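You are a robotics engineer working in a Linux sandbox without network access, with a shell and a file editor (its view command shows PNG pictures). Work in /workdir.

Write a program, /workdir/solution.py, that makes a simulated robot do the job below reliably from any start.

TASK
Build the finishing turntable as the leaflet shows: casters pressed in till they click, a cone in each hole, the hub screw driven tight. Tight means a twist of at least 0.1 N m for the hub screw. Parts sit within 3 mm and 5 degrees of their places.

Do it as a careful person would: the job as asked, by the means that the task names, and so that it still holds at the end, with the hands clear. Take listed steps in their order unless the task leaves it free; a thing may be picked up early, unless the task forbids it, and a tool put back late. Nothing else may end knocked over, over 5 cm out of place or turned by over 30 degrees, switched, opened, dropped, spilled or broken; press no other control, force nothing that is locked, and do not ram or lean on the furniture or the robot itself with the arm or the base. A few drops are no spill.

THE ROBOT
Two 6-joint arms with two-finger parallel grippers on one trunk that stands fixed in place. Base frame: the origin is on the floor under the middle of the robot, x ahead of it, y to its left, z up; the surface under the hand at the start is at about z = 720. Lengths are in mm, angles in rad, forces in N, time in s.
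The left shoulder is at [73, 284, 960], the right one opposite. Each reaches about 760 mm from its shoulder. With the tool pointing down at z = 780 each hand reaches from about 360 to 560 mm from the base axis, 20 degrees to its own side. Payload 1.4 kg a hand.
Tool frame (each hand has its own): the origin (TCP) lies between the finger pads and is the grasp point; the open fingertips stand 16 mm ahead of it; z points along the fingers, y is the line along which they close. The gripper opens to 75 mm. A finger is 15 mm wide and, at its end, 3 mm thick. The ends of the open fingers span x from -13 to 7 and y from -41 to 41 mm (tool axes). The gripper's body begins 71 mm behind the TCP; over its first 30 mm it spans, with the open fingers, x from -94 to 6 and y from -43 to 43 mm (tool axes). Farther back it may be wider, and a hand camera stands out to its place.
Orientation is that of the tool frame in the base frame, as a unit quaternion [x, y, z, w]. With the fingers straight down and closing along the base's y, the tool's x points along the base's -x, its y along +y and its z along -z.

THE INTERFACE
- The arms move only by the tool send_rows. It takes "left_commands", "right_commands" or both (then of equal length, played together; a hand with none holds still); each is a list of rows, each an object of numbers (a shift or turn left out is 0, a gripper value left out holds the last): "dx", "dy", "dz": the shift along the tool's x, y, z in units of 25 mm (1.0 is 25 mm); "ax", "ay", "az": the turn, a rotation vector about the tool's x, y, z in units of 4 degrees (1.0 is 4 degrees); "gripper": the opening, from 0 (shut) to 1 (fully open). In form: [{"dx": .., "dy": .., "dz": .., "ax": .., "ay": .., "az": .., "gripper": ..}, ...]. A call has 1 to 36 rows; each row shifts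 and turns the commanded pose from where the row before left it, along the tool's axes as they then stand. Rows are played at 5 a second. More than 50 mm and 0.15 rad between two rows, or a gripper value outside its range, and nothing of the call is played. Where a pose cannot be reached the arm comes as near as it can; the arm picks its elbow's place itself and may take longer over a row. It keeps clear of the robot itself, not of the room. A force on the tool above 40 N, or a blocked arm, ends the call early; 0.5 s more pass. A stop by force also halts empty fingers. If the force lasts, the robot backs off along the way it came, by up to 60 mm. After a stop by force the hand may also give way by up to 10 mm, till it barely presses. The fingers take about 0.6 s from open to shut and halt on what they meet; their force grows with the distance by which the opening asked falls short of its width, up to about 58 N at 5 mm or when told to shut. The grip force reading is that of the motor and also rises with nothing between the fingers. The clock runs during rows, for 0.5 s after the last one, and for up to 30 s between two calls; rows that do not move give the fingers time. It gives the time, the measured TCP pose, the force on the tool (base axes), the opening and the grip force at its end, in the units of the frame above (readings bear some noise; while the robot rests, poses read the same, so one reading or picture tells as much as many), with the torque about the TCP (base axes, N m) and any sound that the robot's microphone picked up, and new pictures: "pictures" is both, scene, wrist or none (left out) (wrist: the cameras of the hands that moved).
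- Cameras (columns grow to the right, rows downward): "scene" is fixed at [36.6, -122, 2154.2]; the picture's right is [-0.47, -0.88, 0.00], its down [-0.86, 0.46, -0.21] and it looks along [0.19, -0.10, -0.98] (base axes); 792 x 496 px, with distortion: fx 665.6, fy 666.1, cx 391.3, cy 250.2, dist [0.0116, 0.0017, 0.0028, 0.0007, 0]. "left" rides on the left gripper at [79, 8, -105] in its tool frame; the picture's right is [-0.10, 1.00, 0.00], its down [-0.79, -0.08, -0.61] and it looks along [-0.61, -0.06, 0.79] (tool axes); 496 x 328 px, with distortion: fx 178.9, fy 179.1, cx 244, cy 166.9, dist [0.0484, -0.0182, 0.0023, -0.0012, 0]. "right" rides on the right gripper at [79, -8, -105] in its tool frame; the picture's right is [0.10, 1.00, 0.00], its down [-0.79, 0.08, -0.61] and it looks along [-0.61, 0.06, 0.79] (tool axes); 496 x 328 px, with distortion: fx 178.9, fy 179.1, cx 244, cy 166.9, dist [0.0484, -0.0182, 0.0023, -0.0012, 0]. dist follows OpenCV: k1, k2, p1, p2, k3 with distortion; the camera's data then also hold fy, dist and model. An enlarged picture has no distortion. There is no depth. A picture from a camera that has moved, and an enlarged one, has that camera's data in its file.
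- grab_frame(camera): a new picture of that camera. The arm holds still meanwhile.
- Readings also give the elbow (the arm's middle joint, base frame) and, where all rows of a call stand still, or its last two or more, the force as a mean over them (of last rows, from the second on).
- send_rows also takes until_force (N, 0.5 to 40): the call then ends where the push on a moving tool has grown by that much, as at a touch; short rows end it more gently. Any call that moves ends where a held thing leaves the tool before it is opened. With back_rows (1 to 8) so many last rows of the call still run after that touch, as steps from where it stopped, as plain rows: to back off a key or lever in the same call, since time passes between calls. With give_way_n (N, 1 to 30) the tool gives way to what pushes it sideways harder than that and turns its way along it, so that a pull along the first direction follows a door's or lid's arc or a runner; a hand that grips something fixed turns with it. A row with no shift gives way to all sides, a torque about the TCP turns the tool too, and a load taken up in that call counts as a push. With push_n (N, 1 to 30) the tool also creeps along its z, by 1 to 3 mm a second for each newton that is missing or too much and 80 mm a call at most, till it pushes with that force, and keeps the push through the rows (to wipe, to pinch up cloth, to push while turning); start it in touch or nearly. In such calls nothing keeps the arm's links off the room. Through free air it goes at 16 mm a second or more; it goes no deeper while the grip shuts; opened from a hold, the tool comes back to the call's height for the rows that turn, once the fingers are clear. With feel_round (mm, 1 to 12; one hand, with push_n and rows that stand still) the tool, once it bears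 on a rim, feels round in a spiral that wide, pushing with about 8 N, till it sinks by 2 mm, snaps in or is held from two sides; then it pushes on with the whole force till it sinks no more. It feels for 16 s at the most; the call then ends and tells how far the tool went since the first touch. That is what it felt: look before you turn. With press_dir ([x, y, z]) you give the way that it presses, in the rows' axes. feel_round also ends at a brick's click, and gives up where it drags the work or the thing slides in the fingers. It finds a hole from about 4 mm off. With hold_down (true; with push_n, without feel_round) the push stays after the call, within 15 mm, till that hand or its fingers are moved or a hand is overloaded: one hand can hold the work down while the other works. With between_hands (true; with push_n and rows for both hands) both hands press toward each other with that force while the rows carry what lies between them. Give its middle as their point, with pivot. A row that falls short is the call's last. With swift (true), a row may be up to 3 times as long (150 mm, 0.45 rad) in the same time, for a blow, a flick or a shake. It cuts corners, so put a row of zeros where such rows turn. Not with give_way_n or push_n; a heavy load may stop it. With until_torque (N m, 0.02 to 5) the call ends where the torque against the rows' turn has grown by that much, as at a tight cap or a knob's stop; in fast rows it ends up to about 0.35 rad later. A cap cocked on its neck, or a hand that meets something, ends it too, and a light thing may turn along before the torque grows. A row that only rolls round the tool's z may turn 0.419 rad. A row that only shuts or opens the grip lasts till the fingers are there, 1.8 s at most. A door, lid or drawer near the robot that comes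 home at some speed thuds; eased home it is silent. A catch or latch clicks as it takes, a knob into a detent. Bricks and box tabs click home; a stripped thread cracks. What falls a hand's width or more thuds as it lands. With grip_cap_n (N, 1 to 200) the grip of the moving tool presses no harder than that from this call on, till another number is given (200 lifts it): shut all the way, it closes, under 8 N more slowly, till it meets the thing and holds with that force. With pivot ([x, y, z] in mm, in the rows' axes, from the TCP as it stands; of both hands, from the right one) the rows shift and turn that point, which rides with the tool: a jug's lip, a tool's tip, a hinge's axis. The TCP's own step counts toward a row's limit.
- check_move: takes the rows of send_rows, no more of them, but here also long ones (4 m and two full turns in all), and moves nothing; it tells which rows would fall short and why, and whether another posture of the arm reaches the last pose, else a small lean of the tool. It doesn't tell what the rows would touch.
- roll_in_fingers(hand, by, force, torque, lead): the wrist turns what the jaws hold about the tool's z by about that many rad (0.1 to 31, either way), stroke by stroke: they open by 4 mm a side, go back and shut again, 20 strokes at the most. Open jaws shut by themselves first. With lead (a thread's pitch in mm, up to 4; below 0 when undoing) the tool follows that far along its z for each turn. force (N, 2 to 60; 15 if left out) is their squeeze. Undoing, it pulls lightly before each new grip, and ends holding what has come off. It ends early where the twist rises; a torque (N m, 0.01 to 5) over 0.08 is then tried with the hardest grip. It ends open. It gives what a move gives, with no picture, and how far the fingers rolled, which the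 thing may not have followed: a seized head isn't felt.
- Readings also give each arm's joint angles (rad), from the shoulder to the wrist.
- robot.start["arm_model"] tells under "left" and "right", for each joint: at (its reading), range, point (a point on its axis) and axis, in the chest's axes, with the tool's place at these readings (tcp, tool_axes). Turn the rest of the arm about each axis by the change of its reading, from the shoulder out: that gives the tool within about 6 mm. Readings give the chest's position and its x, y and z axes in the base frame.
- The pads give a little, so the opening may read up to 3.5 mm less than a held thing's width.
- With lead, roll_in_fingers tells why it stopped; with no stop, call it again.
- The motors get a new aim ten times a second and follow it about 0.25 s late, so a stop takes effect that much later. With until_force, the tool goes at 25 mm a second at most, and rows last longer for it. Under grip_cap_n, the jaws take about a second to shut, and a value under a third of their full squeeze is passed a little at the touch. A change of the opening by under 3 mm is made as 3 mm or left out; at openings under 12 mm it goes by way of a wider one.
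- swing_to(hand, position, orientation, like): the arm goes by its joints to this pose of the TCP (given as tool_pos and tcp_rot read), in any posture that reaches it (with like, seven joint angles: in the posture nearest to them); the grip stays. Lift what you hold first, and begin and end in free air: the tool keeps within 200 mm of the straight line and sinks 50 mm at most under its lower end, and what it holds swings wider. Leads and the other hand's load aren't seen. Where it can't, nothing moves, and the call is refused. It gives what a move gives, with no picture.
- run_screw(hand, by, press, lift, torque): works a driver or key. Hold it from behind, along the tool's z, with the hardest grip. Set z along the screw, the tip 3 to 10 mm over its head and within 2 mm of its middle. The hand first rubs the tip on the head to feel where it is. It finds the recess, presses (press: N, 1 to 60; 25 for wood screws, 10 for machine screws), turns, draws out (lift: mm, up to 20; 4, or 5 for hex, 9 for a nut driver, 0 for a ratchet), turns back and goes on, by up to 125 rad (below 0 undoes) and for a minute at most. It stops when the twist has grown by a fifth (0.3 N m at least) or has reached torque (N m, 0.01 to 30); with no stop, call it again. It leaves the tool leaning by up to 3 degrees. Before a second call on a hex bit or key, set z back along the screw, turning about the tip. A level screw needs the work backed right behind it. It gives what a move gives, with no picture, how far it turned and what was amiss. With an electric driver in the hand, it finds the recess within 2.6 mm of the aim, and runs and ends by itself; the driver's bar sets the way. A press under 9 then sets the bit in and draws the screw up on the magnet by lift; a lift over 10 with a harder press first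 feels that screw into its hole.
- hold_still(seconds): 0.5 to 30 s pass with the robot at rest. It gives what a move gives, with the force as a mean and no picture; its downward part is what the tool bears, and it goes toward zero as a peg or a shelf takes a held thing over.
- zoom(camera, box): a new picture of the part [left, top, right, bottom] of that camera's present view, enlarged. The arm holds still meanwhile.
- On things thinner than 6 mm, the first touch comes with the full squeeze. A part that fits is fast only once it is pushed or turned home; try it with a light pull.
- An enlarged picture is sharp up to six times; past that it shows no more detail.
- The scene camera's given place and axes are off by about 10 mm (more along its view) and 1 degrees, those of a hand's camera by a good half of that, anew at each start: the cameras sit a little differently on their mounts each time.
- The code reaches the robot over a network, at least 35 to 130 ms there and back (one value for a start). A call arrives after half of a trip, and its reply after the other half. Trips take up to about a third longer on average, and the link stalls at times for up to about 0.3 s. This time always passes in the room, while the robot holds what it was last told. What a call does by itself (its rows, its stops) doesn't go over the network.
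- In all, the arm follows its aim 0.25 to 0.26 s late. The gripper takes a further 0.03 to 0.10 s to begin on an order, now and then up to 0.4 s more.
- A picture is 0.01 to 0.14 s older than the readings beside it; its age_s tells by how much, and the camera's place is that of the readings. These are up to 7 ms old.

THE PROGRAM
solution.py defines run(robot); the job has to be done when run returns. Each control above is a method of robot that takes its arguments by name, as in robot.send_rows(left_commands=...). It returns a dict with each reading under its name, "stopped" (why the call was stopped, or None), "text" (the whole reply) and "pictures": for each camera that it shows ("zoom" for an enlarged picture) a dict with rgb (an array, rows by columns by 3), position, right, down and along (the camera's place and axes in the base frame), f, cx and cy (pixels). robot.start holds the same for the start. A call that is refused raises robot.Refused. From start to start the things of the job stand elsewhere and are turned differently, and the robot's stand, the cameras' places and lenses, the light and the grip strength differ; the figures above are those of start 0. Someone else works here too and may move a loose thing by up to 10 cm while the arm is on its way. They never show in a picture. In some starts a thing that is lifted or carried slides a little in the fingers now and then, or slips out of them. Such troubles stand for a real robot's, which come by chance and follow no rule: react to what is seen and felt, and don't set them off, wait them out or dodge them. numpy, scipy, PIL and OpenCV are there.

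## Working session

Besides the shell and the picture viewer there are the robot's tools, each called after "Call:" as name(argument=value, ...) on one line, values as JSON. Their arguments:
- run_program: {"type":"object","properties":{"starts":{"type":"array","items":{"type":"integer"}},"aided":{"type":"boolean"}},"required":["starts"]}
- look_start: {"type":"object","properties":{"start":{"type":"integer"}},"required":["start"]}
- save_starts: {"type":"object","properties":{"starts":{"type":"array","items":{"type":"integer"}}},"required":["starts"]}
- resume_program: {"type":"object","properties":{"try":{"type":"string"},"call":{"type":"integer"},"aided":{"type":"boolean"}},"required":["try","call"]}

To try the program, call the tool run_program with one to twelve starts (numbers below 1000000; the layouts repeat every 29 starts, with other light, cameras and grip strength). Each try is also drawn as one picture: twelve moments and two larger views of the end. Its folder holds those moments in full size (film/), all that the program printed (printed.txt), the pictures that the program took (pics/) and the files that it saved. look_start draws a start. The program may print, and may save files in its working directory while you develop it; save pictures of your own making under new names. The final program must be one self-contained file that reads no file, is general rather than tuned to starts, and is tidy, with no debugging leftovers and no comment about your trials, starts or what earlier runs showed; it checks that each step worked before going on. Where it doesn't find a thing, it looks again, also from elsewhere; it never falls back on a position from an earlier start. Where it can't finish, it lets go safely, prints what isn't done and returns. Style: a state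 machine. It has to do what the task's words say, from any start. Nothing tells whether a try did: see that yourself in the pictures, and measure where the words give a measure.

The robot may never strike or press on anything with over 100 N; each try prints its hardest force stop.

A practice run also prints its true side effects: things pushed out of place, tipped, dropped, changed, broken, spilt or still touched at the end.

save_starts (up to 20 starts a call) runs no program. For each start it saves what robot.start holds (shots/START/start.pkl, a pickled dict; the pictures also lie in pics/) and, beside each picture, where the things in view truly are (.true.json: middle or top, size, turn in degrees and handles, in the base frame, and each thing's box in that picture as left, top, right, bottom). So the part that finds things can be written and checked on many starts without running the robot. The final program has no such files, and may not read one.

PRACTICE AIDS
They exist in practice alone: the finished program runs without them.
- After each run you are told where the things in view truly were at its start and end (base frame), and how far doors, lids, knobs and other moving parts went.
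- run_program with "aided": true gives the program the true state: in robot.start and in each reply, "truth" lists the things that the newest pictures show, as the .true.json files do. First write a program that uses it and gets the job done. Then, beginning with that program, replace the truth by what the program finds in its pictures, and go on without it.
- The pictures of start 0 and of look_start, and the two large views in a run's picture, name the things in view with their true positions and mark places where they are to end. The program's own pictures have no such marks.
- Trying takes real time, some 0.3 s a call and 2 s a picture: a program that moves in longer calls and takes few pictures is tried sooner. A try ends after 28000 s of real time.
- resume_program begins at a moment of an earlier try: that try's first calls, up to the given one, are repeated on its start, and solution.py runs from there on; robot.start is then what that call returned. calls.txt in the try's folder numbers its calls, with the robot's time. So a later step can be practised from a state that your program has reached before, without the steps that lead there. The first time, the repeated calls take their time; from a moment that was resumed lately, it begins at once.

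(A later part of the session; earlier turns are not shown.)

```bash
cd /workdir && cat src/g_arm.py src/h_scene.py
```

```text
# ---------------------------------------------------------------- moving an arm

class Trouble(Exception):
    """A step didn't work out; the text says what was seen or felt."""


def read_pose(reply, hand):
    T = placed(np.eye(4), reply[f"{hand}_tool_pos"])
    T[:3, :3] = Rotation.from_quat(reply[f"{hand}_tcp_rot"]).as_matrix()
    return T


def row_between(A, B):
    """The row that takes the commanded pose from A to B."""
    step = step_between(np.eye(4), inverse(A) @ B)
    return dict(zip(("ax", "ay", "az", "dx", "dy", "dz"), np.r_[np.degrees(step[:3]) / 4, step[3:] / 25].tolist()))


def eased(span):
    """Fractions of a move that starts and ends gently; span is its length in full-speed rows."""
    count = int(np.ceil(max(1.5 * span, 2.2 * np.sqrt(span), 1)))
    return (1 - np.cos(np.pi * np.arange(1, count + 1) / count)) / 2


def straight(A, B, pace=40.0):
    """Poses, one to a row, on the straight way from A to B."""
    step = step_between(A, B)
    return np.array([nudged(A, part * step) for part in eased(max(length(step[3:]) / pace, length(step[:3]) / 0.12))])


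class Arm:
    """One arm. Friction leaves each joint short of its order by a lag, and a force on the tool bends
    the soft joints; the orders make up for both."""

    LEAST_LAG = np.array([0.008, 0.0055, 0.008, 0.011, 0.013, 0.0125])
    LAG_BY_TORQUE = np.array([0, 0.0018, 0.0012, 0.0045, 0.010, 0])
    DROOP = np.array([0, 0.00055, 0.0002, 0, 0, 0])
    STIFFNESS = np.array([100.0, 100.0, 115.0, 13.0, 13.0, 13.0])
    FULL_OPENING = 75.0
    CARE, JOINT_SETS = np.array([20, 20, 12, 1, 1, 0.6]), grid(*[[0, 1]] * 6)[1:]

    def __init__(self, robot, hand, calibration):
        self.robot, self.hand, self.side, self.calibration = robot, hand, SIDES[hand], calibration
        self.lens = robot.start["pictures"][hand]
        self.held, self.sounds = None, []
        self.read(robot.start)
        self.order, self.anchored = self.q, False

    def read(self, reply):
        self.reply = reply
        self.q = joints_for(self.side, read_pose(reply, self.hand))
        self.opening = reply[f"{self.hand}_grip_width"]
        self.sounds += [reply["heard"]] if reply.get("heard") else []

    def jacobian(self, q, point):
        """How a point (tool axes) turns and shifts with each joint, one joint to a row."""
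        points, axes, tool = joint_frames(self.side, q)
        return np.concatenate([axes, np.cross(axes, carry(tool, np.array([point], float)) - points)], -1)

    def torques(self, q, force, point):
        """Joint torques (N m) that exert a force (base axes) at a point (tool axes)."""
        return 1e-3 * self.jacobian(q, point)[..., 3:] @ force

    def bearing(self, q):
        """Joint torques that bear the held thing."""
        return self.torques(q, [0, 0, self.held.shape.weight], self.held.middle) if self.held else np.zeros(6)

    def strain(self, q):
        """How far the orders must lie from the joints to hold them still, and by how much friction makes them lag."""
        weight, bearing = gravity_torques(*joint_frames(self.side, q)), self.bearing(q)
        return bearing / self.STIFFNESS - self.DROOP * weight, self.LEAST_LAG + self.LAG_BY_TORQUE * abs(weight - bearing)

    def sag(self, q):
        return -self.calibration.values[self.hand][6:12] * self.bearing(q)

    def play(self, q):
        return np.tanh((self.order - q - self.strain(q)[0]) / 0.004)

    def tool(self, q, play=0.0):
        return self.calibration.tool(self.hand, q + self.sag(q), play)

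    @property
    def pose(self):
        return self.tool(self.q, self.play(self.q))

    def joints(self, T):
        q = self.calibration.joints(self.hand, T)
        return q - self.sag(q)

    def swing(self, q):
        T = forward(self.side, q)
        self.read(self.robot.swing_to(hand=self.hand, position=place(T).tolist(), like=np.insert(q, 2, 0).tolist(),
                                      orientation=Rotation.from_matrix(T[:3, :3]).as_quat().tolist()))
        self.order, self.anchored = q, True

    def anchor(self):
        """Make the robot's commanded pose known again after a call that ended by touch."""
        if not self.anchored:
            self.swing(self.q + self.strain(self.q)[0])

    def rows(self, orders):
        rows, last = [], self.order
        for order in orders:
            step = step_between(forward(self.side, last), forward(self.side, order))
            count = int(max(length(step[3:]) / 47, length(step[:3]) / 0.143)) + 1
            poses = forward(self.side, np.linspace(last, order, count + 1))
            rows += [row_between(A, B) for A, B in zip(poses, poses[1:])]
            last = order
        return rows

    def send(self, orders, opening=None):
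        """Play joint orders, one to a row."""
        orders = np.clip(orders, JOINT_LOW, JOINT_HIGH)
        rows = self.rows(orders)
        if opening is not None:
            rows[0]["gripper"] = float(np.clip(opening / self.FULL_OPENING, 0, 1))
        for first in range(0, len(rows), 36):
            self.read(self.robot.send_rows(**{f"{self.hand}_commands": rows[first:first + 36]}))
            reasons = [value for key, value in self.reply.items() if value and (key == "stopped" or "out of reach" in key)]
            if reasons:
                self.order, self.anchored = self.q, False
                raise Trouble(f"the {self.hand} arm was stopped: {reasons[0]}")
        self.order = orders[-1]

    def orders_along(self, path):
        """Orders that take the joints truly along a path of joint angles."""
        slack, first = self.calibration.slack(self.hand), self.strain(self.q)[0]
        held, order, orders = self.q - slack * self.play(self.q), self.order - first, []
        for q, strain, lag in zip(path, *self.strain(np.array(path))):
            moving, sense = abs(q - held) > 0.0006, np.sign(q - held)
            if not orders:
                orders.append(np.where(moving, held + 0.8 * (lag + slack) * sense, order) + first)
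            order, held = np.where(moving, q + (lag + slack) * sense, order), np.where(moving, q, held)
            orders.append(order + strain)
        return orders

    def follow(self, path, opening=None, still=2):
        self.anchor()
        orders = self.orders_along(path)
        self.send(orders + orders[-1:] * still, opening)

    def move(self, T, pace=40.0, opening=None, still=2):
        self.follow(self.joints(straight(self.pose, T, pace)), opening, still)

    def rest(self, rows=1, opening=None):
        self.anchor()
        self.send([self.order] * rows, opening)

    def relax(self):
        """Take the strain out of the joints where they stand."""
        self.anchor()
        self.send([self.q + self.strain(self.q)[0]] * 2)

    def miss(self, T, point):
        return step_between(self.pose @ shift(*point), T @ shift(*point)) * self.CARE

    def creep(self, step, rows=1):
        """Move some joints by a small step and leave the others as they stand."""
        self.anchor()
        strain, lag = self.strain(self.q)
        gap, sense = self.order - self.q - strain, np.sign(step)
        ready = (sense == 0) | (gap * sense > 0.55 * lag)
        start = self.q + strain + np.where(ready, gap.clip(-1.7 * lag, 1.7 * lag), 0.8 * lag * sense)
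        ramp_up = start + np.outer(np.linspace(0, 1, rows)[:-1], step)
        self.send([*ramp_up, start + step + 0.3 * lag * sense] + [start + step] * 3)

    def nudge(self, T, point):
        """Bring a point of the tool toward its place in the pose T by a small move of those joints that do it best."""
        miss, J = self.miss(T, point), self.jacobian(self.q, point) * self.CARE
        options = self.JOINT_SETS[:, :, None] * J
        steps = np.linalg.solve(options @ options.transpose(0, 2, 1) + 200 * np.eye(6), options @ miss[:, None])[..., 0]
        strain, lag = self.strain(self.q)
        taut = (self.order - self.q - strain) * np.sign(steps) > 0.55 * lag
        scatter = self.JOINT_SETS * length(J) * (np.where(taut, 0.001, 0.0025) + 0.12 * abs(steps))
        best = (length(steps @ J - miss) ** 2 + length(scatter) ** 2).argmin()
        self.creep(self.JOINT_SETS[best] * steps[best] / max(abs(steps[best]).max() / 0.045, 1))

    def settle(self, T, point, tolerance, rounds):
        """Nudge till the point is in its place."""
        for _ in range(rounds):
            if length(self.miss(T, point)) < tolerance:
                break
            self.nudge(T, point)

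    def sinking(self, point):
        """The joint step for each mm that a point of the tool sinks, and the way that it goes. One joint
        keeps truly to its arc; two go straight down, but friction may make one of them late."""
        J, lag = self.jacobian(self.q, point)[:, 3:], self.strain(self.q)[1]
        options = []
        for used in ([1], [2], [3], [1, 2], [1, 3], [2, 3]):
            step = np.zeros(6)
            step[used] = np.linalg.lstsq(J[used].T, [0, 0, -1], rcond=None)[0]
            step /= -(step @ J)[2]
            stray = length(J[used, :2]) * (0.15 * lag + 0.3 * abs(step))[used] * (len(used) - 1)
            options.append((length(np.r_[1.6 * (step @ J)[:2], stray]), step))
        step = min(options, key=lambda option: option[0])[1]
        return step, step @ J

    def above(self, T, point, heights):
        """The pose, within a range of heights, from which a point of the tool sinks to its place in the pose T."""
        height = (place(self.pose @ shift(*point)) - place(T @ shift(*point)))[2]
        return shift(*-self.sinking(point)[1] * (height if heights[0] < height < heights[1] else np.mean(heights))) @ T

    def press(self, force, point, seconds=1.0):
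        """Push with a force (base axes) at a point of the tool that already bears on something."""
        strain = self.torques(self.q, np.array(force, float), point) / self.STIFFNESS
        self.send(self.order + np.outer(np.r_[eased(5 * seconds / 1.5), 1], strain))

    def look(self, target, radius):
        """An enlarged picture of the surroundings of a point."""
        camera = self.pose @ inverse(self.calibration.tool_in_camera(self.hand))
        local = carry(inverse(camera), np.array([target], float))[0]
        size = np.array(self.lens["rgb"].shape[1::-1])
        half = np.clip(self.lens["f"] * radius / local[2], size[1] / 12, size[1] / 2) * size / size[1]
        middle = np.clip(local[:2] / local[2] * self.lens["f"] + [self.lens["cx"], self.lens["cy"]], half, size - half)
        return self.picture(np.r_[middle - half, middle + half])

    def picture(self, box):
        picture = self.robot.zoom(camera=self.hand, box=[float(edge) for edge in box])["pictures"]["zoom"]
        q = joints_for(self.side, picture_pose(picture) @ inverse(self.calibration.nominal[self.hand]))
        view = View(picture, self.hand, q + self.sag(q), self.play(q), self.opening)
        self.calibration.locate(view)
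        return view
# ---------------------------------------------------------------- what lies where

class Thing:
    """A shape at a pose; the agreement tells how well the pictures bore it out."""

    def __init__(self, shape, pose, agreement=1.0):
        self.shape, self.pose, self.agreement = shape, pose, agreement

    @property
    def middle(self):
        return carry(self.pose, self.shape.middle)[0]

    def hulls(self):
        return self.shape.hulls(self.pose)

    def distance(self, points):
        return self.shape.distance(carry(inverse(self.pose), points))


class Seat(Thing):
    """A part's place on a plate. Its foot lies at a point of the plate's axes, and meets the rim of its
    hole that much higher (entry); so much of the seated part is out of sight (buried)."""

    def __init__(self, scene, shape, plate, foot, entry, buried=0.0):
        self.scene, self.shape, self.plate, self.foot, self.entry, self.buried = scene, shape, plate, foot, entry, buried

    @property
    def pose(self):
        return self.scene.fixtures[self.plate].pose @ shift(*self.foot)

    def edges(self, view, T):
        edges = self.shape.edges(view, T)
        return edges[edges.points[:, 2] > self.buried - 0.1]


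class Raster:
    """A square grid over the table; rows run along x and columns along y."""

    LOW, HIGH = np.array([100.0, -880.0]), np.array([900.0, 720.0])

    def __init__(self, cell):
        self.cell = cell
        self.shape = tuple(((self.HIGH - self.LOW) / cell).astype(int))

    def points(self, z):
        return grid(*[low + self.cell * np.arange(n) for low, n in zip(self.LOW, self.shape)], [z]).reshape(self.shape + (3,))

    def index(self, points):
        cells = np.clip(np.rint((points[..., :2] - self.LOW) / self.cell), 0, np.array(self.shape) - 1).astype(int)
        return cells[..., 0], cells[..., 1]

    def fill(self, image, points, value):
        corners = np.rint((points[:, 1::-1] - self.LOW[::-1]) / self.cell * 8).astype(np.int32)
        return cv2.fillConvexPoly(image, cv2.convexHull(corners), float(value), shift=3)

    def seen_from(self, view, image, z):
        """The image, laid out level at height z, as the view's camera would see it."""
        axes = np.array([[0, self.cell, self.LOW[0]], [self.cell, 0, self.LOW[1]], [0, 0, z]]) - np.outer(view.eye, [0, 0, 1])
        lens = np.array([[view.focal, 0, view.centre[0]], [0, view.focal, view.centre[1]], [0, 0, 1]])
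        return cv2.warpPerspective(image, lens @ view.pose[:3, :3].T @ axes, view.rgb.shape[1::-1], flags=cv2.INTER_NEAREST)


FINE, COARSE = Raster(1.0), Raster(4.0)


def disc(radius):
    return cv2.getStructuringElement(cv2.MORPH_ELLIPSE, (2 * int(round(radius)) + 1,) * 2)


def from_above(views, z, colour):
    """For each cell of the coarse raster at height z: how well it is seen, and the vote for a colour."""
    points = COARSE.points(z)
    seen, votes = np.zeros(COARSE.shape), np.zeros(COARSE.shape)
    for view in views:
        uv, scale = view.project(points), view.scale(points)
        weight = view.open_at(uv) * (scale < 50) * np.minimum(scale, 1.5) * unit(view.eye - points)[..., 2] ** 4
        seen += weight
        votes += weight * sample(view.colours()[..., colour].copy(), uv)
    return seen, votes / np.maximum(seen, 1e-9)


class Scene:
    """The wooden things and the driver (fixtures), the loose parts, and the parts already fitted."""

    SHELF, SHOULDER = ((-200, -600, 826), (184, 600, 915)), (60, 300, 60, 826, 1010)

    def __init__(self):
        self.fixtures, self.loose, self.fitted, self.arms = {}, [], [], {}
        self.ground = np.full(FINE.shape, TABLE, np.float32)
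        self.crowded, self.clutter = np.zeros(COARSE.shape, bool), np.full(COARSE.shape, TABLE)
        self.wall = Raster.LOW[1]

    def distance(self, points, skip=()):
        """How far points are from everything but the things to skip; exact only up to 50 mm."""
        nearest = np.minimum.reduce([points[..., 2] - self.clutter[COARSE.index(points)], points[..., 1] - self.wall,
                                     box_distance(points, *self.SHELF), pillar_distance(abs(points), *self.SHOULDER)])
        low, high = points.reshape(-1, 3).min(0), points.reshape(-1, 3).max(0)
        for thing in [*self.fixtures.values(), *self.loose, *self.fitted, *self.arms.values()]:
            middle, reach = thing.middle, thing.shape.extent + 50
            if thing not in skip and box_distance(middle, low, high) < reach:
                close = ((points - middle) ** 2).sum(-1) < reach ** 2
                nearest[close] = np.minimum(nearest[close], thing.distance(points[close]))
        return nearest

    def set_fixture(self, shape, pose):
        self.fixtures.setdefault(shape, Thing(shape, pose)).pose = pose
        self.lay_ground()

    def remove(self, thing):
        self.loose = [part for part in self.loose if part is not thing]
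        self.fixtures.pop(thing.shape, None)
        self.lay_ground()

    def lay_ground(self):
        """Lay out the heights at which parts can rest."""
        self.ground[:] = TABLE
        for thing in sorted(self.fixtures.values(), key=lambda thing: thing.middle[2]):
            thing.shape.emboss(self.ground, thing.pose)

    def covered(self, things, margin):
        """The cells of the coarse raster that lie under these things or within a margin of them."""
        mask = np.zeros(COARSE.shape, np.uint8)
        for hull in (hull for thing in things for hull in thing.hulls()):
            COARSE.fill(mask, hull, 1)
        return cv2.dilate(mask, disc(margin / COARSE.cell)) > 0

    def map_clutter(self, views):
        """Mark as crowded all that is neither table nor kit: the floor, the wall, the leaflet and other kits.
        The deeper in such a patch, the taller it may be."""
        seen, brown = from_above(views, TABLE + 5, BROWN)
        foreign = (((brown < 0.35) | (seen < 0.01)) & ~self.covered(self.fixtures.values(), 12)).astype(np.uint8)
        broad = cv2.morphologyEx(foreign, cv2.MORPH_OPEN, disc(6))
        self.crowded = cv2.morphologyEx(broad, cv2.MORPH_CLOSE, disc(10)) > 0
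        self.crowded &= ~self.covered(self.fixtures.values(), 12)
        near, far = COARSE.index(np.array([[290, 0], [560, 0]]))[0]
        standing = self.crowded.astype(np.uint8)
        standing[:near] = standing[near]
        depth = COARSE.cell * cv2.distanceTransform(standing, cv2.DIST_L2, 5)
        self.clutter = TABLE + np.minimum(45 * cv2.dilate(standing, disc(1)) + 2 * depth, 300)
        self.wall = COARSE.LOW[1] + COARSE.cell * np.median(standing[near:far].argmin(1)) - 75

    def has_room_near(self, point):
        return not self.crowded[COARSE.index(point + ring(70, 0, 8))].all()

    def free_spots(self, part, near, count):
        """Roomy spots on the table for a part, well spread, and the nearer to a point the better."""
        others = [thing for thing in [*self.fixtures.values(), *self.loose] if thing is not part]
        room = COARSE.cell * cv2.distanceTransform((~(self.crowded | self.covered(others, 0))).astype(np.uint8), cv2.DIST_L2, 5)
        points = COARSE.points(TABLE)
        spare = room - part.shape.extent
        fit = (spare > 0) & (points[..., 0] > 270) & (points[..., 0] < 600) & (abs(points[..., 1]) < 560)
        points, merit = points[fit], (np.minimum(spare, 60) - 0.08 * length(points - near))[fit]
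        spots = []
        while len(points) and len(spots) < count:
            spots.append(points[merit.argmax(), :2])
            apart = length(points[:, :2] - spots[-1]) > 90
            points, merit = points[apart], merit[apart]
        return np.array(spots).reshape(-1, 2)

    def ground_at(self, points):
        return self.ground[FINE.index(points)]

    def dropped(self, solid, spots):
        """Poses of a part let down onto the ground; a spot is its middle's x and y, its heading and its tilt."""
        poses = leaning(np.c_[spots[:, :2], np.zeros(len(spots))], spots[:, 2], spots[:, 3]) @ shift(z=-solid.height / 2)
        skin = carry(poses, solid.skin)
        poses[:, 2, 3] += (self.ground_at(skin) - skin[..., 2]).max(1)
        return poses

    def holes(self):
        plates = [thing for thing in self.fixtures.values() if isinstance(thing.shape, Plate)]
        spots = [carry(t.pose, np.array([(x, y, 0) for x, y, *_ in [*t.shape.holes, *t.shape.pillars]])) for t in plates]
        return np.concatenate(spots + [np.zeros((0, 3))])[:, :2]
```

```bash
cd /workdir && cat src/i_parts.py src/j_pilot.py
```

```text
# ---------------------------------------------------------------- finding the small parts

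class Evidence:
    """What one view says for and against a part at each pixel, given the fixtures."""

    ODD = WOOD + 1

    def __init__(self, view, scene):
        self.view = view
        plates = [thing for thing in scene.fixtures.values() if isinstance(thing.shape, Plate)]
        maps = view.colours([thing.hulls()[:1] for thing in plates])
        self.floor = np.full(view.rgb.shape[:2], TABLE, np.float32)
        for z in np.r_[np.arange(TABLE + 3, 800, 3), np.arange(800, min(view.eye[2] - 20, scene.ground.max()), 10)]:
            self.floor[FINE.seen_from(view, scene.ground, z) >= z] = z
        plain = np.maximum(maps[..., BARE], maps[..., WOOD] * (1 - maps[..., STEEL]) * (1 - maps[..., YELLOW]))
        self.votes = np.dstack([2 * maps - 1, 0.3 - 0.4 * plain]).astype(np.float16)
        self.free = view.clear.copy()
        self.free[:2], self.free[-2:], self.free[:, :2], self.free[:, -2:] = 0, 0, 0, 0
        for thing in scene.fixtures.values():
            self.explain(thing.hulls()[1:] if thing in plates else thing.hulls(), 2.0)
        for thing in scene.fitted:
            self.explain(thing.hulls())

    def explain(self, hulls, margin=1.0):
        """Pixels within these outlines no longer speak for or against another part."""
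        for hull in hulls:
            scale = self.view.scale(hull.mean(0))
            if scale < 50:
                self.free[cv2.dilate(self.view.paint(self.view.blank(), [hull]), disc(margin * scale)) > 0] = 0

    def sees(self, point, slack=0.0):
        uv = self.view.project(point)
        return bool(self.view.scale(point) < 50 and (uv > -slack).all() and (uv < self.view.size + slack).all())

    def worth(self, point):
        """How well this view shows a point."""
        column, row = np.clip(self.view.project(point), 0, self.view.size - 1).astype(int)
        shown = self.sees(point, -15 * self.view.scale(point)) and self.view.clear[row, column] and self.floor[row, column] < point[2] + 5
        return self.view.scale(point) * unit(self.view.eye - point)[2] * (1.0 if shown else 0.3)

    def weigh(self, solid, poses):
        """The area (mm2) that speaks for each of many poses less that against it, and the area that tells."""
        view = self.view
        eyes = carry(inverse(poses), view.eye[None])[:, 0]
        back = unit(eyes - solid.middle)
        facing = back @ solid.normals.T
        local = carry(inverse(view.pose) @ poses, solid.points)
        uv = local[..., :2] * (view.focal / np.maximum(local[..., 2:], 1)) + view.centre
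        column, row = np.moveaxis(np.clip(uv + 0.5, 0, view.size - 1).astype(int), -1, 0)
        height = poses[:, 2, :3] @ solid.points.T + poses[:, 2, 3:]
        weight = np.maximum(facing, 0) * solid.areas_seen(eyes) * self.free[row, column] * (height > self.floor[row, column] - 2)
        votes = self.votes[row, column, solid.colours]
        if solid.metal:
            mirrored = 2 * facing * (poses[:, 2, :3] @ solid.normals.T) - (poses[:, 2, :3] * back).sum(1)[:, None]
            dim, odd = (mirrored < 0.2) & (solid.colours != DARK), self.votes[row, column, self.ODD]
            votes = np.where(dim, np.maximum(odd, 0.5 * votes) / 0.4, np.maximum(votes, 2 * odd - 0.9))
            weight = weight * np.where(dim, 0.4, 1)
        return (weight * votes).sum(-1), weight.sum(-1)

    def seeds(self, colour):
        """Points on the ground under unexplained patches of a colour."""
        patches = ((self.votes[..., colour] > -0.2) & (self.free > 0)).astype(np.uint8)
        patches = cv2.morphologyEx(patches, cv2.MORPH_CLOSE, disc(1))
        count, labels, stats, middles = cv2.connectedComponentsWithStats(patches)
        for label in range(1, count):
            pixels = np.argwhere(labels == label)[:, ::-1] if stats[label, 4] >= 6 else None
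            if pixels is None:
                continue
            points = self.view.at_height(pixels, self.floor[labels == label][:, None] + 12)
            area = len(pixels) / self.view.scale(points.mean(0)) ** 2
            if 20 < area < 3500:
                cells = np.unique(np.rint((points - points.mean(0))[:, :2] / 30), axis=0, return_inverse=True)[1].ravel()
                for cell in np.nonzero(np.bincount(cells) > len(points) * min(150 / area, 0.3))[0]:
                    yield points[cells == cell].mean(0)

    def halo(self, thing):
        """The share of a part's surroundings that has the part's colour too."""
        scale = self.view.scale(thing.middle)
        inside = self.view.paint(self.view.blank(), thing.hulls())
        around = (cv2.dilate(inside, disc(6 * scale)) > cv2.dilate(inside, disc(2.5 * scale))) & (self.free > 0)
        return (self.votes[..., thing.shape.colour][around] > 0).sum(), around.sum()


class Guess(Thing):
    """A part's likeliest pose near a point. Its gain is the area that speaks for it, edges included,
    and its agreement that area's share of the whole."""

    RESTING, PROPPED = spread_matrix((0.3, 0.3, 15), (3, 3, 1)), spread_matrix(12, 3)

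    def __init__(self, solid, seed, scene, evidence):
        evidence = sorted((e for e in evidence if e.sees(seed, 10)), key=lambda e: -e.worth(seed))
        self.shape, self.scene, self.evidence, self.gain, self.agreement = solid, scene, evidence[:4], 0.0, 0.0
        level = np.ptp(scene.ground_at(seed + np.r_[ring(solid.extent / 2, 0, 12), ring(0.8 * solid.extent, 0, 20)])) < 2
        tilts = solid.rests if level else sorted({*solid.rests, *range(20, 180, 28)})
        turns = np.concatenate([grid([0] if tilt % 180 == 0 else range(0, 360, 30), [tilt]) for tilt in tilts])
        holes = scene.holes()
        starts = [np.array([*hole, 0, 0]) for hole in holes[length(holes - seed[:2]) < 25]]
        spots = np.array([self.centred(seed, *turned) for turned in turns] + starts)
        gains = self.rate(scene.dropped(solid, spots))[0]
        if gains.max() > 0:
            order = [k for k in np.argsort(-gains) if (gains[spots[:, 3] == spots[k, 3]] > gains[k]).sum() < 3]
            chosen = {*order[:6], *np.nonzero(spots[:, 3] % 180 == 0)[0]}
            self.gain, self.pose, self.edge_gain = max((self.polish(spots[k], level) for k in chosen), key=lambda trial: trial[0])
            self.review()

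    def centred(self, seed, heading, tilt):
        """The spot at which a part so turned has its bulk on the seed's line of sight."""
        pose = self.scene.dropped(self.shape, np.array([[*seed[:2], heading, tilt]]))[0]
        bulk, middle = carry(pose, np.r_[self.shape.bulk, self.shape.middle])
        sight = np.mean([(e.view.eye - seed) / (e.view.eye - seed)[2] for e in self.evidence], axis=0)
        return np.r_[(seed + sight * (bulk[2] - seed[2]) + middle - bulk)[:2], heading, tilt]

    def rate(self, poses):
        gain, area, total = np.zeros(len(poses)), np.zeros(len(poses)), 1e-9
        for evidence in self.evidence:
            weight = min(evidence.view.scale(place(poses[0])), 3.0)
            more, seen = evidence.weigh(self.shape, poses)
            gain, area, total = gain + weight * more, area + weight * seen, total + weight
        resting = abs(tilt_of(poses)[:, None] - self.shape.rests).min(1) < 2
        return (gain - np.where(resting, 0, 0.06) * area) / total, area / total

    def polish(self, spot, level):
        """Improve a spot by colour and then by edges; gives the gain, the pose and the edges' part of the gain."""
        moves = np.r_[np.zeros((1, 4)), np.diag([1, 1, 4, 0 if level else 3]), np.diag([-1, -1, -4, 0 if level else -3])]
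        for size in (4, 4, 4, 2, 2, 2, 1, 1, 1):
            gains = self.rate(self.scene.dropped(self.shape, spot + size * moves))[0]
            spot = spot + size * moves[gains.argmax()]
        prior = self.RESTING if spot[3] in self.shape.rests else self.PROPPED
        fit = fit_pose(self.shape, self.scene.dropped(self.shape, spot[None])[0], [e.view for e in self.evidence[:2]], prior,
                       (2.5, 1.5, 1.0))
        edge_gain = 5 * fit.count * (fit.support - 0.35)
        return self.rate(fit.pose[None])[0][0] + edge_gain, fit.pose, edge_gain

    def review(self):
        (gain,), (area,) = self.rate(self.pose[None])
        alike, around = np.sum([evidence.halo(self) for evidence in self.evidence] + [(0, 1)], 0)
        self.gain = gain + min(self.edge_gain, max(gain, 0)) - area * 1.5 * max(alike / around - 0.1, 0)
        self.agreement = self.gain / (area + 0.015 * self.shape.areas.sum())


def relocate(scene, part, view, span=9.0):
    """Fit a part anew in a view that may show it some millimetres off. Gives its pose, the share of it
    that is in sight, and how far that share agrees with the picture."""
    evidence, solid = Evidence(view, scene), part.shape
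    across = np.linspace(-span, span, 15)
    offsets = grid(across, across, [0]) @ view.pose[:3, :3].T
    poses = shift(*offsets.T) @ part.pose
    gain, area = evidence.weigh(solid, poses)
    whole = solid.areas.sum() / 4
    merit = gain / whole + edge_score(solid.edges(view, part.pose), poses, view, 1.0) - 0.1 * (length(offsets) / span) ** 2
    if np.median(area) < 0.25 * whole:
        return part.pose, 0.0, 1.0
    pose = fit_pose(solid, poses[merit.argmax()], [view], spread_matrix((1, 1, 8), (3, 3, 1.5)), (1.8, 1.2, 0.8, 0.6), part.pose).pose
    (gain,), (area,) = evidence.weigh(solid, pose[None])
    return pose, area / whole, gain / (area + 1)


def find_parts(scene, evidence, wanted, near=None, radius=np.inf):
    """The parts that best explain the views, at most so many of each kind as wanted."""
    guesses, found = [], []
    for colour in {solid.colour for solid in wanted}:
        seeds = []
        for seed in (seed for e in evidence for seed in e.seeds(colour)):
            if (near is None or length((seed - near)[:2]) < radius) and not scene.crowded[COARSE.index(seed)] \
                    and all(length((seed - other)[:2]) > 9 for other in seeds):
                seeds.append(seed)
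        guesses += [Guess(solid, seed, scene, evidence) for seed in seeds for solid in wanted if solid.colour == colour]
    while True:
        guesses = [guess for guess in guesses
                   if guess.agreement > 0.15 and wanted[guess.shape] > sum(part.shape is guess.shape for part in found)]
        if not guesses:
            return found
        best = max(guesses, key=lambda guess: guess.gain * guess.agreement)
        found.append(best)
        for one in best.evidence:
            one.explain(best.hulls())
        guesses = [guess for guess in guesses if best.distance(guess.middle[None])[0] > 3]
        for guess in guesses:
            if length(guess.middle - best.middle) < 80:
                guess.review()
# ---------------------------------------------------------------- finding ways for an arm

class Pilot(Arm):
    """An arm that keeps clear of what the scene holds, and passes above any small part, known or not."""

    LOWEST_WAY = 835

    def __init__(self, robot, hand, calibration, scene):
        super().__init__(robot, hand, calibration)
        self.scene = scene
        self.parked = joints_for(self.side, hand_pose([300, 370 * self.side, 1060], 0, 20))

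    def forearm(self, q):
        points = joint_frames(self.side, q)[0]
        return points[..., 3:4, :] + (points[..., 2:3, :] - points[..., 3:4, :]) * np.linspace(0, 1, 6)[:, None]

    def note_place(self, q):
        """Enter this arm in the scene at these joint angles, for the other one to keep clear of."""
        hand = np.array([[-12, 0, -15, 50], [-44, 0, -80, 85], [-44, 0, -170, 50], [80, 0, -115, 35]], float)
        spheres = [np.c_[carry(self.tool(q), hand[:, :3]), hand[:, 3]], np.c_[self.forearm(q), np.full(6, 50)]]
        if self.held:
            spheres.append(np.c_[carry(self.tool(q) @ self.held.pose, self.held.shape.spheres[:, :3]), self.held.shape.spheres[:, 3]])
        self.scene.arms[self.hand] = Thing(Balls(np.concatenate(spheres)), np.eye(4))

    def gaps(self, q, opening, skip=(), held=None):
        """How far each piece of the hand, the forearm and a held thing is from anything else, at joint angles (n x 6)."""
        spheres, skip = FINGERS.spheres(opening), [*skip, self.scene.arms.get(self.hand)]
        spheres[:, 3] += 0.04 * (FINGERS.TIP - spheres[:, 2])
        if held:
            spheres = np.r_[spheres, np.c_[carry(held.pose, held.shape.spheres[:, :3]), held.shape.spheres[:, 3]]]
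        hand = self.scene.distance(carry(self.tool(q), spheres[:, :3]), skip) - spheres[:, 3]
        return np.c_[hand, self.scene.distance(self.forearm(q), skip) - 45]

    def clearance(self, q, opening, held=None):
        return self.gaps(q, opening, held=held).min(-1)

    def reaches(self, T, room=0.06):
        """Joint angles for poses, and which of them are truly within reach."""
        q = self.joints(T)
        return q, (joint_room(q) > room) & (length(place(self.tool(q)) - place(T)) < 1.0)

    def between(self, a, b):
        step = step_between(forward(self.side, a), forward(self.side, b))
        span = max(length(step[3:]) / 42, length(step[:3]) / 0.125, abs(b - a).max() / 0.125)
        return a + eased(span)[:, None] * (b - a)

    def escapes(self, q, height):
        """Paths from joint angles to a pose that much higher: straight up, or also drawn in or out."""
        T = self.tool(q)
        inward = unit((shoulder(self.side) - place(T)) * [1, 1, 0])
        for drift in (0 * inward, 0.3 * inward, [0.3, 0, 0], 0.7 * inward, [0.7, 0, -0.2], inward - [0, 0, 0.3]):
            path, fine = self.reaches(straight(T, shift(*height * (drift + np.array([0, 0, 1]))) @ T), 0.0)
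            if fine.all():
                yield path
        yield np.array([q])

    def route(self, goal, opening):
        """The lowest way to the goal's joint angles that keeps clear, and by how much it does."""
        ends = np.array([self.q, goal])
        tight, spots = self.clearance(ends, opening, self.held), place(self.tool(ends))

        def spare(path):
            dense = np.concatenate([path, (path[1:] + path[:-1]) / 2])
            gone = length(place(self.tool(dense))[:, None] - spots)
            needed = np.minimum((np.minimum(tight, 30) - 3 + 0.2 * np.maximum(gone - 25, 0)).min(1), 25)
            return (self.clearance(dense, opening, self.held) - needed).min()

        def first_clear(paths):
            best = None
            for path in paths:
                trial = path, spare(path)
                best = trial if best is None or trial[1] > best[1] else best
                if best[1] >= 0:
                    break
            return best

        def by_level(level):
            up, down = (first_clear(self.escapes(q, level - z))[0] if level > z + 10 else np.array([q])
                        for q, z in zip(ends, spots[:, 2]))
            return np.concatenate([up[len(up) < 2:], self.between(up[-1], down[-1]), down[-2::-1], [goal]])

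        nearby = length((spots[1] - spots[0])[:2]) < 25 and abs(goal - self.q).max() < 0.5
        return first_clear(by_level(level) for level in [0] * int(nearby) + [*range(self.LOWEST_WAY, 1200, 45)])

    def travel(self, goal, opening=None):
        """Go round all obstacles to the goal's joint angles."""
        path, spare = self.route(goal, max(self.opening, opening or 0))
        if spare < -15:
            raise Trouble(f"the {self.hand} arm has no clear way")
        self.follow(path, opening)

    def park(self):
        if abs(self.q - self.parked).max() > 0.1:
            self.travel(self.parked)

    def viewpoint(self, target, distance, slant=25.0, unlike=(), apart=40.0, margin=25.0, skip=()):
        """Joint angles and cost of the best pose to see a point from about that far and at that slant from
        the vertical, if possible from another direction than the views that it should be unlike."""
        bearing = np.degrees(np.arctan2(*(target - shoulder(self.side))[1::-1]))
        yaw, pitch, stretch = grid(bearing + np.arange(-100, 101, 20), np.arange(-25, 66, 10), [1, 1.3, 1.7, 2.3]).T
        T = hand_pose(np.zeros(3), yaw, pitch)
        camera = place(inverse(self.calibration.tool_in_camera(self.hand)))
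        sight = T[:, :3, :3] @ [-0.26, 0, 0.966]
        T = placed(T, target - sight * distance * stretch[:, None] - T[:, :3, :3] @ camera)
        q, fine = self.reaches(T)
        cost = abs(np.degrees(np.arccos(np.minimum(-sight[:, 2], 1))) - slant) / 15 + 2.5 * np.log(stretch) + 0.4 * abs(q - self.q).max(1)
        for view in unlike:
            cost += np.maximum(apart - np.degrees(np.arccos(np.clip(sight @ unit(target - view.eye), -1, 1))), 0) / 7
        for k in [k for k in np.argsort(cost) if fine[k]][:60]:
            line = target - sight[k] * np.arange(35, distance * stretch[k] - 20, 12)[:, None]
            if self.scene.distance(line, [*skip, self.scene.arms.get(self.hand)]).min() > 8 \
                    and self.clearance(q[k:k + 1], self.opening, held=self.held)[0] > margin:
                return q[k], cost[k]
        return None, np.inf

    def look(self, target, radius):
        """An enlarged picture in which what the hand holds is masked."""
        view = super().look(target, radius)
        return view.without(self.held.shape.hulls(view.tool @ self.held.pose)) if self.held else view
```

```bash
cd /workdir && cat src/k_hand.py src/l_cell.py
```

```text
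# ---------------------------------------------------------------- taking and placing parts

def heading_of(T):
    return np.degrees(np.arctan2(T[..., 1, 2], T[..., 0, 2]))


def spun(poses, angles):
    return (poses[..., None, :, :] @ turn(2, np.radians(angles))).reshape(-1, 4, 4)


def ways_round(pose):
    """Poses that look the same as a turned part's pose, and whose y is about level."""
    level = leaning(place(pose), heading_of(pose), tilt_of(pose))
    if not 12 < tilt_of(pose) < 168:
        return spun(level, np.arange(0, 360, 15))
    return spun(level, np.add.outer([0, 180], [-24, -12, 0, 12, 24]).ravel())


class Takings:
    """Ways to take a part: their costs, the part's poses in the fingers, the tool's poses, and the openings."""

    def __init__(self, costs, grasps, poses, openings):
        self.costs, self.grasps, self.poses, self.openings = costs, grasps, poses, openings

    def __getitem__(self, keep):
        return Takings(self.costs[keep], self.grasps[keep], self.poses[keep], self.openings[keep])

    def thinned(self):
        """The two best for each lean of the part in the fingers."""
        alike = self.grasps[:, :3, 2] @ self.grasps[:, :3, 2].T > 0.999
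        return self[(alike & (self.costs < self.costs[:, None])).sum(1) < 2]


class Transfer:
    """A way for an arm to move a part: how it is taken, the tool's pose at which it is set down,
    the seat that it goes into (None on the table), and the cost of it all."""

    def __init__(self, arm, cost, taking, setting, seat):
        self.arm, self.cost, self.setting, self.seat = arm, cost, setting, seat
        self.grasp, self.taking, self.opening = taking.grasps, taking.poses, taking.openings


class Hand(Pilot):
    """An arm that takes parts and sets them in."""

    PADS = np.array([[-1, 11, 0], [-1, 12.8, 1], [-3.5, 13, 2], [1.8, 13, 2]])
    FINGERTIPS = np.array([-1.0, 0.0, FINGERS.TIP])
    RELEASE, HOPELESS = 9.0, 45.0

    def __init__(self, *arguments):
        super().__init__(*arguments)
        self.shunned = []

    def grasps(self, shape, pads=4, step=5):
        """A part's possible poses in the fingers, and the cost of the place on the pads (x, z, cost) that each uses."""
        pad, height, lean = grid(range(pads), shape.grips, np.arange(-180, 180, step)).T
        x, z, cost = self.PADS[pad.astype(int)].T
        return shift(x, 0, z) @ inverse(hand_pose(np.zeros(3), 0, lean)) @ shift(z=-height), cost

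    def awkwardness(self, q):
        """The cost of joint angles near their ends, with a twisted wrist, or like some at which things went wrong."""
        return (12 * np.maximum(0.3 - joint_room(q), 0) + 0.3 * q[:, 5] ** 2 + 2 * (q[:, 4] - np.pi / 2) ** 2
                + sum(8 * np.exp(-(length(q - other) / 0.35) ** 2) for other in self.shunned))

    def ease(self, T, opening, skip=(), lift=30.0):
        """The cost of working at tool poses: infinite out of reach, and high close to anything."""
        cost = np.full(len(T), np.inf)
        likely = np.nonzero((T[:, 2, 2] < -0.45) & (abs(T[:, 2, 1]) < 0.5))[0]
        likely = likely[joint_room(joints_for(self.side, T[likely])) > -0.08]
        for some in np.array_split(likely, len(likely) // 800 + 1):
            q, fine = self.reaches(T[some], 0.05)
            fine &= self.reaches(raised(T[some], lift), 0.03)[1]
            if fine.any():
                q, some = q[fine], some[fine]
                gaps = self.gaps(q, opening, skip)
                slant = np.degrees(np.arccos(np.minimum(-T[some, 2, 2], 1)))
                cost[some] = (0.004 * (np.maximum(6 - gaps, 0) ** 2).sum(1) + 12 * np.maximum(0.8 - gaps.min(1), 0)
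                              + (slant / 25) ** 2 * np.where(T[some, 2, 0] < 0, 1.3, 1) + 25 * T[some, 2, 1] ** 2
                              + self.awkwardness(q))
        return cost

    def ease_table(self, poses, grasps, opening, skip, lift=30.0):
        """The tool's poses and their costs for each grasp (rows) and each of a part's poses (columns)."""
        T = poses @ inverse(grasps)[:, None]
        return T, self.ease(T.reshape(-1, 4, 4), opening, skip, lift).reshape(T.shape[:2])

    def takings(self, part):
        """The best way to take a part by each grasp that this hand can use."""
        grasps, pad_cost = self.grasps(part.shape)
        poses, openings = ways_round(part.pose), part.shape.width + np.array([14.0, 7.0])
        if part.shape is SLEEVE:
            poses = np.r_[poses, ways_round(part.pose @ shift(z=SLEEVE.height) @ turn(1, np.pi))]
        (T, wide), (_, narrow) = (self.ease_table(poses, grasps, opening, [part]) for opening in openings)
        costs = np.c_[wide, narrow + 2]
        which, column = np.divmod(costs.argmin(1), len(poses))
        takings = Takings(pad_cost + costs.min(1), grasps, T[np.arange(len(T)), column], openings[which])
        return takings[takings.costs < self.HOPELESS]

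    def holding(self):
        """The present grasp as the only way to take the held part."""
        return Takings(np.zeros(1), self.held.pose[None], self.pose[None], np.array([self.opening]))

    def transfers(self, part, takings, goals, further=0.0, seat=None):
        """The best way, if there is one, to bring a part to one of the goal poses, each with a further cost."""
        lift = seat.entry + 22 if seat else 30.0
        T, costs = self.ease_table(goals, takings.grasps, part.shape.width + self.RELEASE, [part], lift)
        totals = np.where(costs < self.HOPELESS, costs + takings.costs[:, None] + further, np.inf)
        if not np.isfinite(totals).any():
            return []
        row, column = np.unravel_index(totals.argmin(), totals.shape)
        return [Transfer(self, totals[row, column], takings[row], T[row, column], seat)]

    def rise(self, height):
        self.follow(next(self.escapes(self.q, height)))

    def hover(self, T, least, most, opening=None):
        """Travel to above a tool pose, as high within these bounds as the arm gets there."""
        q, fine = self.reaches(raised(T, np.linspace(least, most, 6)), 0.0)
        if not fine.any():
            raise Trouble(f"the {self.hand} arm doesn't reach far enough")
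        self.travel(q[fine][-1], opening)

    def pinched(self, pose):
        """The point on the axis of a part (pose in the tool's axes) that lies between the pads."""
        return place(pose) + pose[:3, 2] * (pose[:3, 2] @ ([0, 0, 11] - place(pose)))

    def grip(self, part):
        """Shut the fingers on a part, which squares itself between them, and take up its weight."""
        self.rest(3, 0)
        if abs(self.opening + 1.5 - part.shape.width) > 3:
            raise Trouble(f"the fingers shut to {self.opening} mm on the {part.shape.name}")
        pose = inverse(self.pose) @ part.pose
        middle = self.pinched(pose)
        squared = nudged(np.eye(4), np.r_[np.cross(pose[:3, 2], unit(pose[:3, 2] * [1, 0, 1])), 0, 0, 0])
        self.held = Thing(part.shape, shift(*middle * [1, 0, 1]) @ squared @ shift(*-middle) @ pose)
        self.scene.remove(part)
        self.send([self.order + self.bearing(self.q) / self.STIFFNESS])

    def has_lost(self):
        return bool(self.held) and self.opening < self.held.shape.width - 4.5

    def inspect(self):
        """Measure where the held part sits, as it may have slid or turned between the pads."""
        held = self.held
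        if self.has_lost():
            raise Trouble(f"the {held.shape.name} has left the fingers")
        view = Arm.look(self, carry(self.pose, held.middle[None])[0], 0.65 * held.shape.extent + 14)
        pad, axis = self.pinched(held.pose), held.pose[:3, 2]
        prior = spread_matrix((1, 2, 10), 1e3, view.tool[:3, :3] @ np.c_[np.cross([0, 1, 0], axis), [0, 1, 0], axis]) \
            + spread_matrix(1e3, (1.5, 0.7, 1.0), view.tool[:3, :3])
        fit = fit_pose(held.shape, view.tool @ held.pose, [view], prior, (2.5, 1.5, 1.0, 0.6))
        if fit.support < 0.6:
            x, z, lean = grid(np.arange(-6, 6.1, 1.0), np.arange(-6, 6.1, 1.0), np.arange(-12, 13, 4)).T
            poses = view.tool @ shift(x + pad[0], 0, z + pad[2]) @ turn(1, np.radians(lean)) @ shift(*-pad * [1, 0, 1]) @ held.pose
            start = poses[edge_score(held.shape.edges(view, fit.pose), poses, view, 0.8).argmax()]
            slid = fit_pose(held.shape, start, [view], prior, (1.5, 1.0, 0.6))
            fit = slid if slid.support > fit.support + 0.1 else fit
        held.pose = inverse(view.tool) @ fit.pose
        return fit.support

    @property
    def foot(self):
        return place(self.pose @ self.held.pose)

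    def upright_at(self, goal):
        """The tool pose, turned as little as can be, at which the held part has the goal's place and axis."""
        part = self.pose @ self.held.pose
        return placed(nudged(part, np.r_[np.cross(part[:3, 2], goal[:3, 2]), 0, 0, 0]), place(goal)) @ inverse(self.held.pose)

    def aim(self, goal, heights, tolerance, rounds=6):
        """Hover where the held thing's foot will sink to the goal; gives the number of nudges that it took."""
        point = place(self.held.pose)
        for count in range(rounds):
            T = self.above(self.upright_at(goal), point, heights)
            if length(self.miss(T, point)) < tolerance:
                return count
            self.nudge(T, point)
        return rounds

    def sink_to(self, height):
        self.creep(self.sinking(place(self.held.pose))[0] * (self.foot[2] - height), 4)

    def peck(self, rim, entry):
        """Feel whether the held part sinks into a hole whose rim is at that height."""
        proof = min(4.5, entry - 1.0)
        self.sink_to(rim - 2.5)
        self.press([0, 0, -4], place(self.held.pose), 0.5)
        if 1.8 < rim - self.foot[2] < proof:
            self.relax()
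            self.move(raised(self.pose, -6), 3)
        depth = rim - self.foot[2]
        self.relax()
        return depth > proof

    def let_go(self, opening):
        """Hand the held thing's weight over and open without stirring it; gives the thing as it was left."""
        thing, self.held = Thing(self.held.shape, self.pose @ self.held.pose), None
        self.relax()
        self.rest(3, opening)
        return thing
# ---------------------------------------------------------------- the robot at its table

class Cell:
    """Both arms and all that they know of the table."""

    STATIONS = ((300, 380, -3), (420, 300, 8), (500, 380, 20), (500, 130, 20), (390, 80, 13), (300, 150, -2))
    STATION_HEIGHT, TILES = 1005, ((28, 0, 244, 143), (244, 0, 460, 143))
    HOLED = (BASE, PLATTER, CASTER_TRAY, CONE_TRAY)
    MOUNTED = TABLE + 35

    def __init__(self, robot):
        start = robot.start
        self.scene = Scene()
        self.calibration = Calibration({hand: inverse(read_pose(start, hand)) @ picture_pose(start["pictures"][hand])
                                        for hand in SIDES})
        self.arms = {hand: Hand(robot, hand, self.calibration, self.scene) for hand in SIDES}
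        self.survey = []

    def other(self, arm):
        return self.arms["left" if arm.hand == "right" else "right"]

    def make_way(self, arm):
        """Park the other arm unless it holds something, and tell the scene where to reckon with the arms."""
        other = self.other(arm)
        if not other.held:
            arm.note_place(arm.q)
            other.park()
        arm.note_place(arm.parked)
        other.note_place(other.q if other.held else other.parked)

    def view_of(self, arm, target, distance, radius, opening=None, **wishes):
        """A picture of a point from a well-chosen place, or None if the arm has none."""
        self.make_way(arm)
        q = arm.viewpoint(target, distance, **wishes)[0]
        if q is None:
            return None
        arm.travel(q, opening)
        return arm.look(target, radius)

    def sight(self, target, distance, radius, **wishes):
        """A picture of a point by the nearest empty hand that gets one."""
        for arm in sorted(self.arms.values(), key=lambda arm: length(target - shoulder(arm.side))):
            view = None if arm.held else self.view_of(arm, target, distance, radius, **wishes)
            if view:
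                return view
        raise Trouble(f"no camera gets a sight of {target.round()}")

    # ------------------------------------------------------------ the first look round

    def sweep(self, height):
        """Pictures of the whole table from high above it."""
        views = []
        for arm in self.arms.values():
            self.make_way(arm)
            for x, y, pitch in self.STATIONS:
                pose = hand_pose([x, y * arm.side, self.STATION_HEIGHT + height], 0, pitch)
                arm.follow(arm.between(arm.q, joints_for(arm.side, pose)), arm.FULL_OPENING)
                views += [arm.picture(tile) for tile in self.TILES]
            arm.follow(arm.between(arm.q, arm.parked))
        return views

    def calibrate(self, views):
        """Learn the arms' errors from the plates that these views show, and place those plates in the scene."""
        calibration = self.calibration
        self.survey += views
        for view in views:
            calibration.locate(view)
            holes = find_holes(view, TABLE + 18)
            for plate in self.HOLED:
                fit = find_plate(plate, view, holes, TABLE)
                if fit:
                    calibration.add(view, plate, fit)
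        calibration.solve()
        for view in self.survey:
            calibration.locate(view)
        for plate, spot in calibration.latest.items():
            self.scene.set_fixture(plate, calibration.spots[spot])

    def place_fixtures(self):
        """Find the trays and the driver in the survey, and map what else stands about."""
        scene = self.scene
        for tray in (CASTER_TRAY, CONE_TRAY, HUB_TRAY):
            if tray not in self.calibration.latest:
                scene.fixtures.pop(tray, None)
                fit = find_outline(tray, self.survey, scene.covered(scene.fixtures.values(), 4), TABLE, range(0, 180, 5))
                if fit and fit.support > 0.35:
                    scene.set_fixture(tray, fit.pose)
        for shape, pose in zip((BLOCK, DRIVER), find_driver(self.survey) or ()):
            scene.set_fixture(shape, pose)
        scene.map_clutter(self.survey)

    def study_base(self):
        """Look at the base with both hands from several sides, which ties the arms to each other."""
        for arm in self.arms.values():
            views = []
            for slant, opening in ((30, 42), (30, 20), (45, 68), (10, 75)):
                target = self.scene.fixtures[BASE].middle
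                view = self.view_of(arm, target, 320, 125, opening, slant=slant, unlike=views, margin=60)
                views += [view] if view else []
            self.calibration.find_fingers(arm.hand, views)
            self.calibrate(views)

    # ------------------------------------------------------------ keeping up with things

    def level_of(self, plate):
        return self.MOUNTED if self.scene.fixtures[plate].pose[2, 3] > (TABLE + self.MOUNTED) / 2 else TABLE

    def place_plate(self, plate, pose):
        """Note a plate's pose; the base stays under a mounted platter."""
        self.scene.set_fixture(plate, pose)
        if self.level_of(plate) == self.MOUNTED:
            self.scene.set_fixture(BASE, placed(self.scene.fixtures[BASE].pose, [*place(pose)[:2], TABLE]))

    def fit_plate(self, plate, view, span, spin):
        """A plate's fit in a view, up to a span (mm) and a spin (degrees) from where it was."""
        thing = self.scene.fixtures[plate]
        before = thing.hulls()[1:] + [hull for seat in self.scene.fitted if seat.plate is plate for hull in seat.hulls()]
        before += [hull for arm in self.arms.values() if arm.held and arm.hand != view.hand
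                   for hull in arm.held.shape.hulls(arm.pose @ arm.held.pose) + FINGERS.hulls(arm.pose, arm.opening)]
        view = view.without(before)
        across = np.linspace(-span, span, 9)
        x, y, angle = grid(across, across, np.arange(-spin, spin + 1, 2)).T
        poses = shift(x, y) @ thing.pose @ turn(2, np.radians(angle))
        merit = edge_score(plate.all_edges, poses, view, 1.5) - 0.01 * ((x ** 2 + y ** 2) / span ** 2 + (angle / spin) ** 2)
        start = poses[merit.argmax()]
        level = leaning([*place(start)[:2], self.level_of(plate)], np.degrees(np.arctan2(start[1, 0], start[0, 0])), 0)
        return fit_pose(plate, start, [view], spread_matrix((0.5, 0.5, 3), (3, 3, 2)), (2.5, 1.5, 1.0, 0.6), level)

    def track(self, plate, view, span=5.0, spin=6):
        """Follow a plate in a view; tells whether it was there."""
        fit = self.fit_plate(plate, view, span, spin)
        if fit.support > 0.55:
            self.place_plate(plate, fit.pose)
        return fit.support > 0.55

    def refind(self, plate):
        """Look for a plate that is no longer where it was."""
        scene, thing, views = self.scene, self.scene.fixtures[plate], []
        for _ in range(2):
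            views.append(self.sight(thing.middle, 340, 230, slant=15, unlike=views, apart=25, margin=70))
        others = [other for other in scene.fixtures.values() if length((other.middle - thing.middle)[:2]) > 30]
        ignored = scene.covered(others, 4) | scene.crowded | (length(COARSE.points(TABLE) - thing.middle) > 260)
        heading = np.degrees(np.arctan2(thing.pose[1, 0], thing.pose[0, 0]))
        fit = find_outline(plate, views, ignored, self.level_of(plate), heading + np.arange(-40, 41, 5) * (plate is BASE))
        if fit:
            self.place_plate(plate, plate.turned_like(fit.pose, thing.pose))
        if not fit or not any(self.track(plate, view, 8, 30) for view in views):
            raise Trouble(f"the {plate.name} isn't to be seen near its last place")

    def refind_driver(self):
        views = []
        for _ in range(2):
            views.append(self.sight(self.scene.fixtures[BLOCK].middle, 380, 230, slant=40, unlike=views, margin=70,
                                    skip=[self.scene.fixtures[BLOCK], self.scene.fixtures[DRIVER]]))
        for shape, pose in zip((BLOCK, DRIVER), find_driver(views) or ()):
            self.scene.set_fixture(shape, pose)

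    def notice(self, views, wanted, near=None, radius=np.inf):
        """Find the loose parts that views show round a point, in place of those known there."""
        scene = self.scene
        found = find_parts(scene, [Evidence(view, scene) for view in views], wanted, near, radius)
        scene.loose = [part for part in scene.loose if length((part.middle - near)[:2]) > 0.7 * radius
                       and all(new.distance(part.middle[None])[0] > 5 for new in found)]
        scene.loose += [Thing(part.shape, part.pose, part.agreement) for part in found]

    def follow_part(self, arm, part):
        """Fit a part anew in a picture by the hand that is about to take it."""
        if part.shape is PLATTER:
            there = self.track(PLATTER, arm.look(part.middle, 110), 8)
        else:
            pose, shown, agreement = relocate(self.scene, part, arm.look(part.middle, 0.65 * part.shape.extent + 14))
            there = shown < 0.3 or agreement > -0.2
            part.pose = pose if there else part.pose
        if not there:
            raise Trouble(f"the {part.shape.name} isn't under the hand")

    def measure_seat(self, seat):
        """From two sides: how far (mm, degrees) the part in a seat is off its place, and how well the pictures bear that out."""
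        wide, close = [], []
        for _ in range(2):
            wide.append(self.sight(seat.middle, 190, 120, slant=35, unlike=wide, apart=50, skip=[seat]))
            if not self.track(seat.plate, wide[-1], 8, 12):
                self.refind(seat.plate)
                raise Trouble(f"the {seat.plate.name} had moved")
            close.append(self.arms[wide[-1].hand].look(seat.middle, 36))
            close[-1].pose = inverse(seat.pose) @ close[-1].pose
        fit = fit_pose(seat, np.eye(4), close, spread_matrix(4, 3), (4.0, 2.5, 1.5, 1.0, 0.6))
        return length(carry(fit.pose, seat.shape.middle) - seat.shape.middle)[0], tilt_of(fit.pose), fit.support
```

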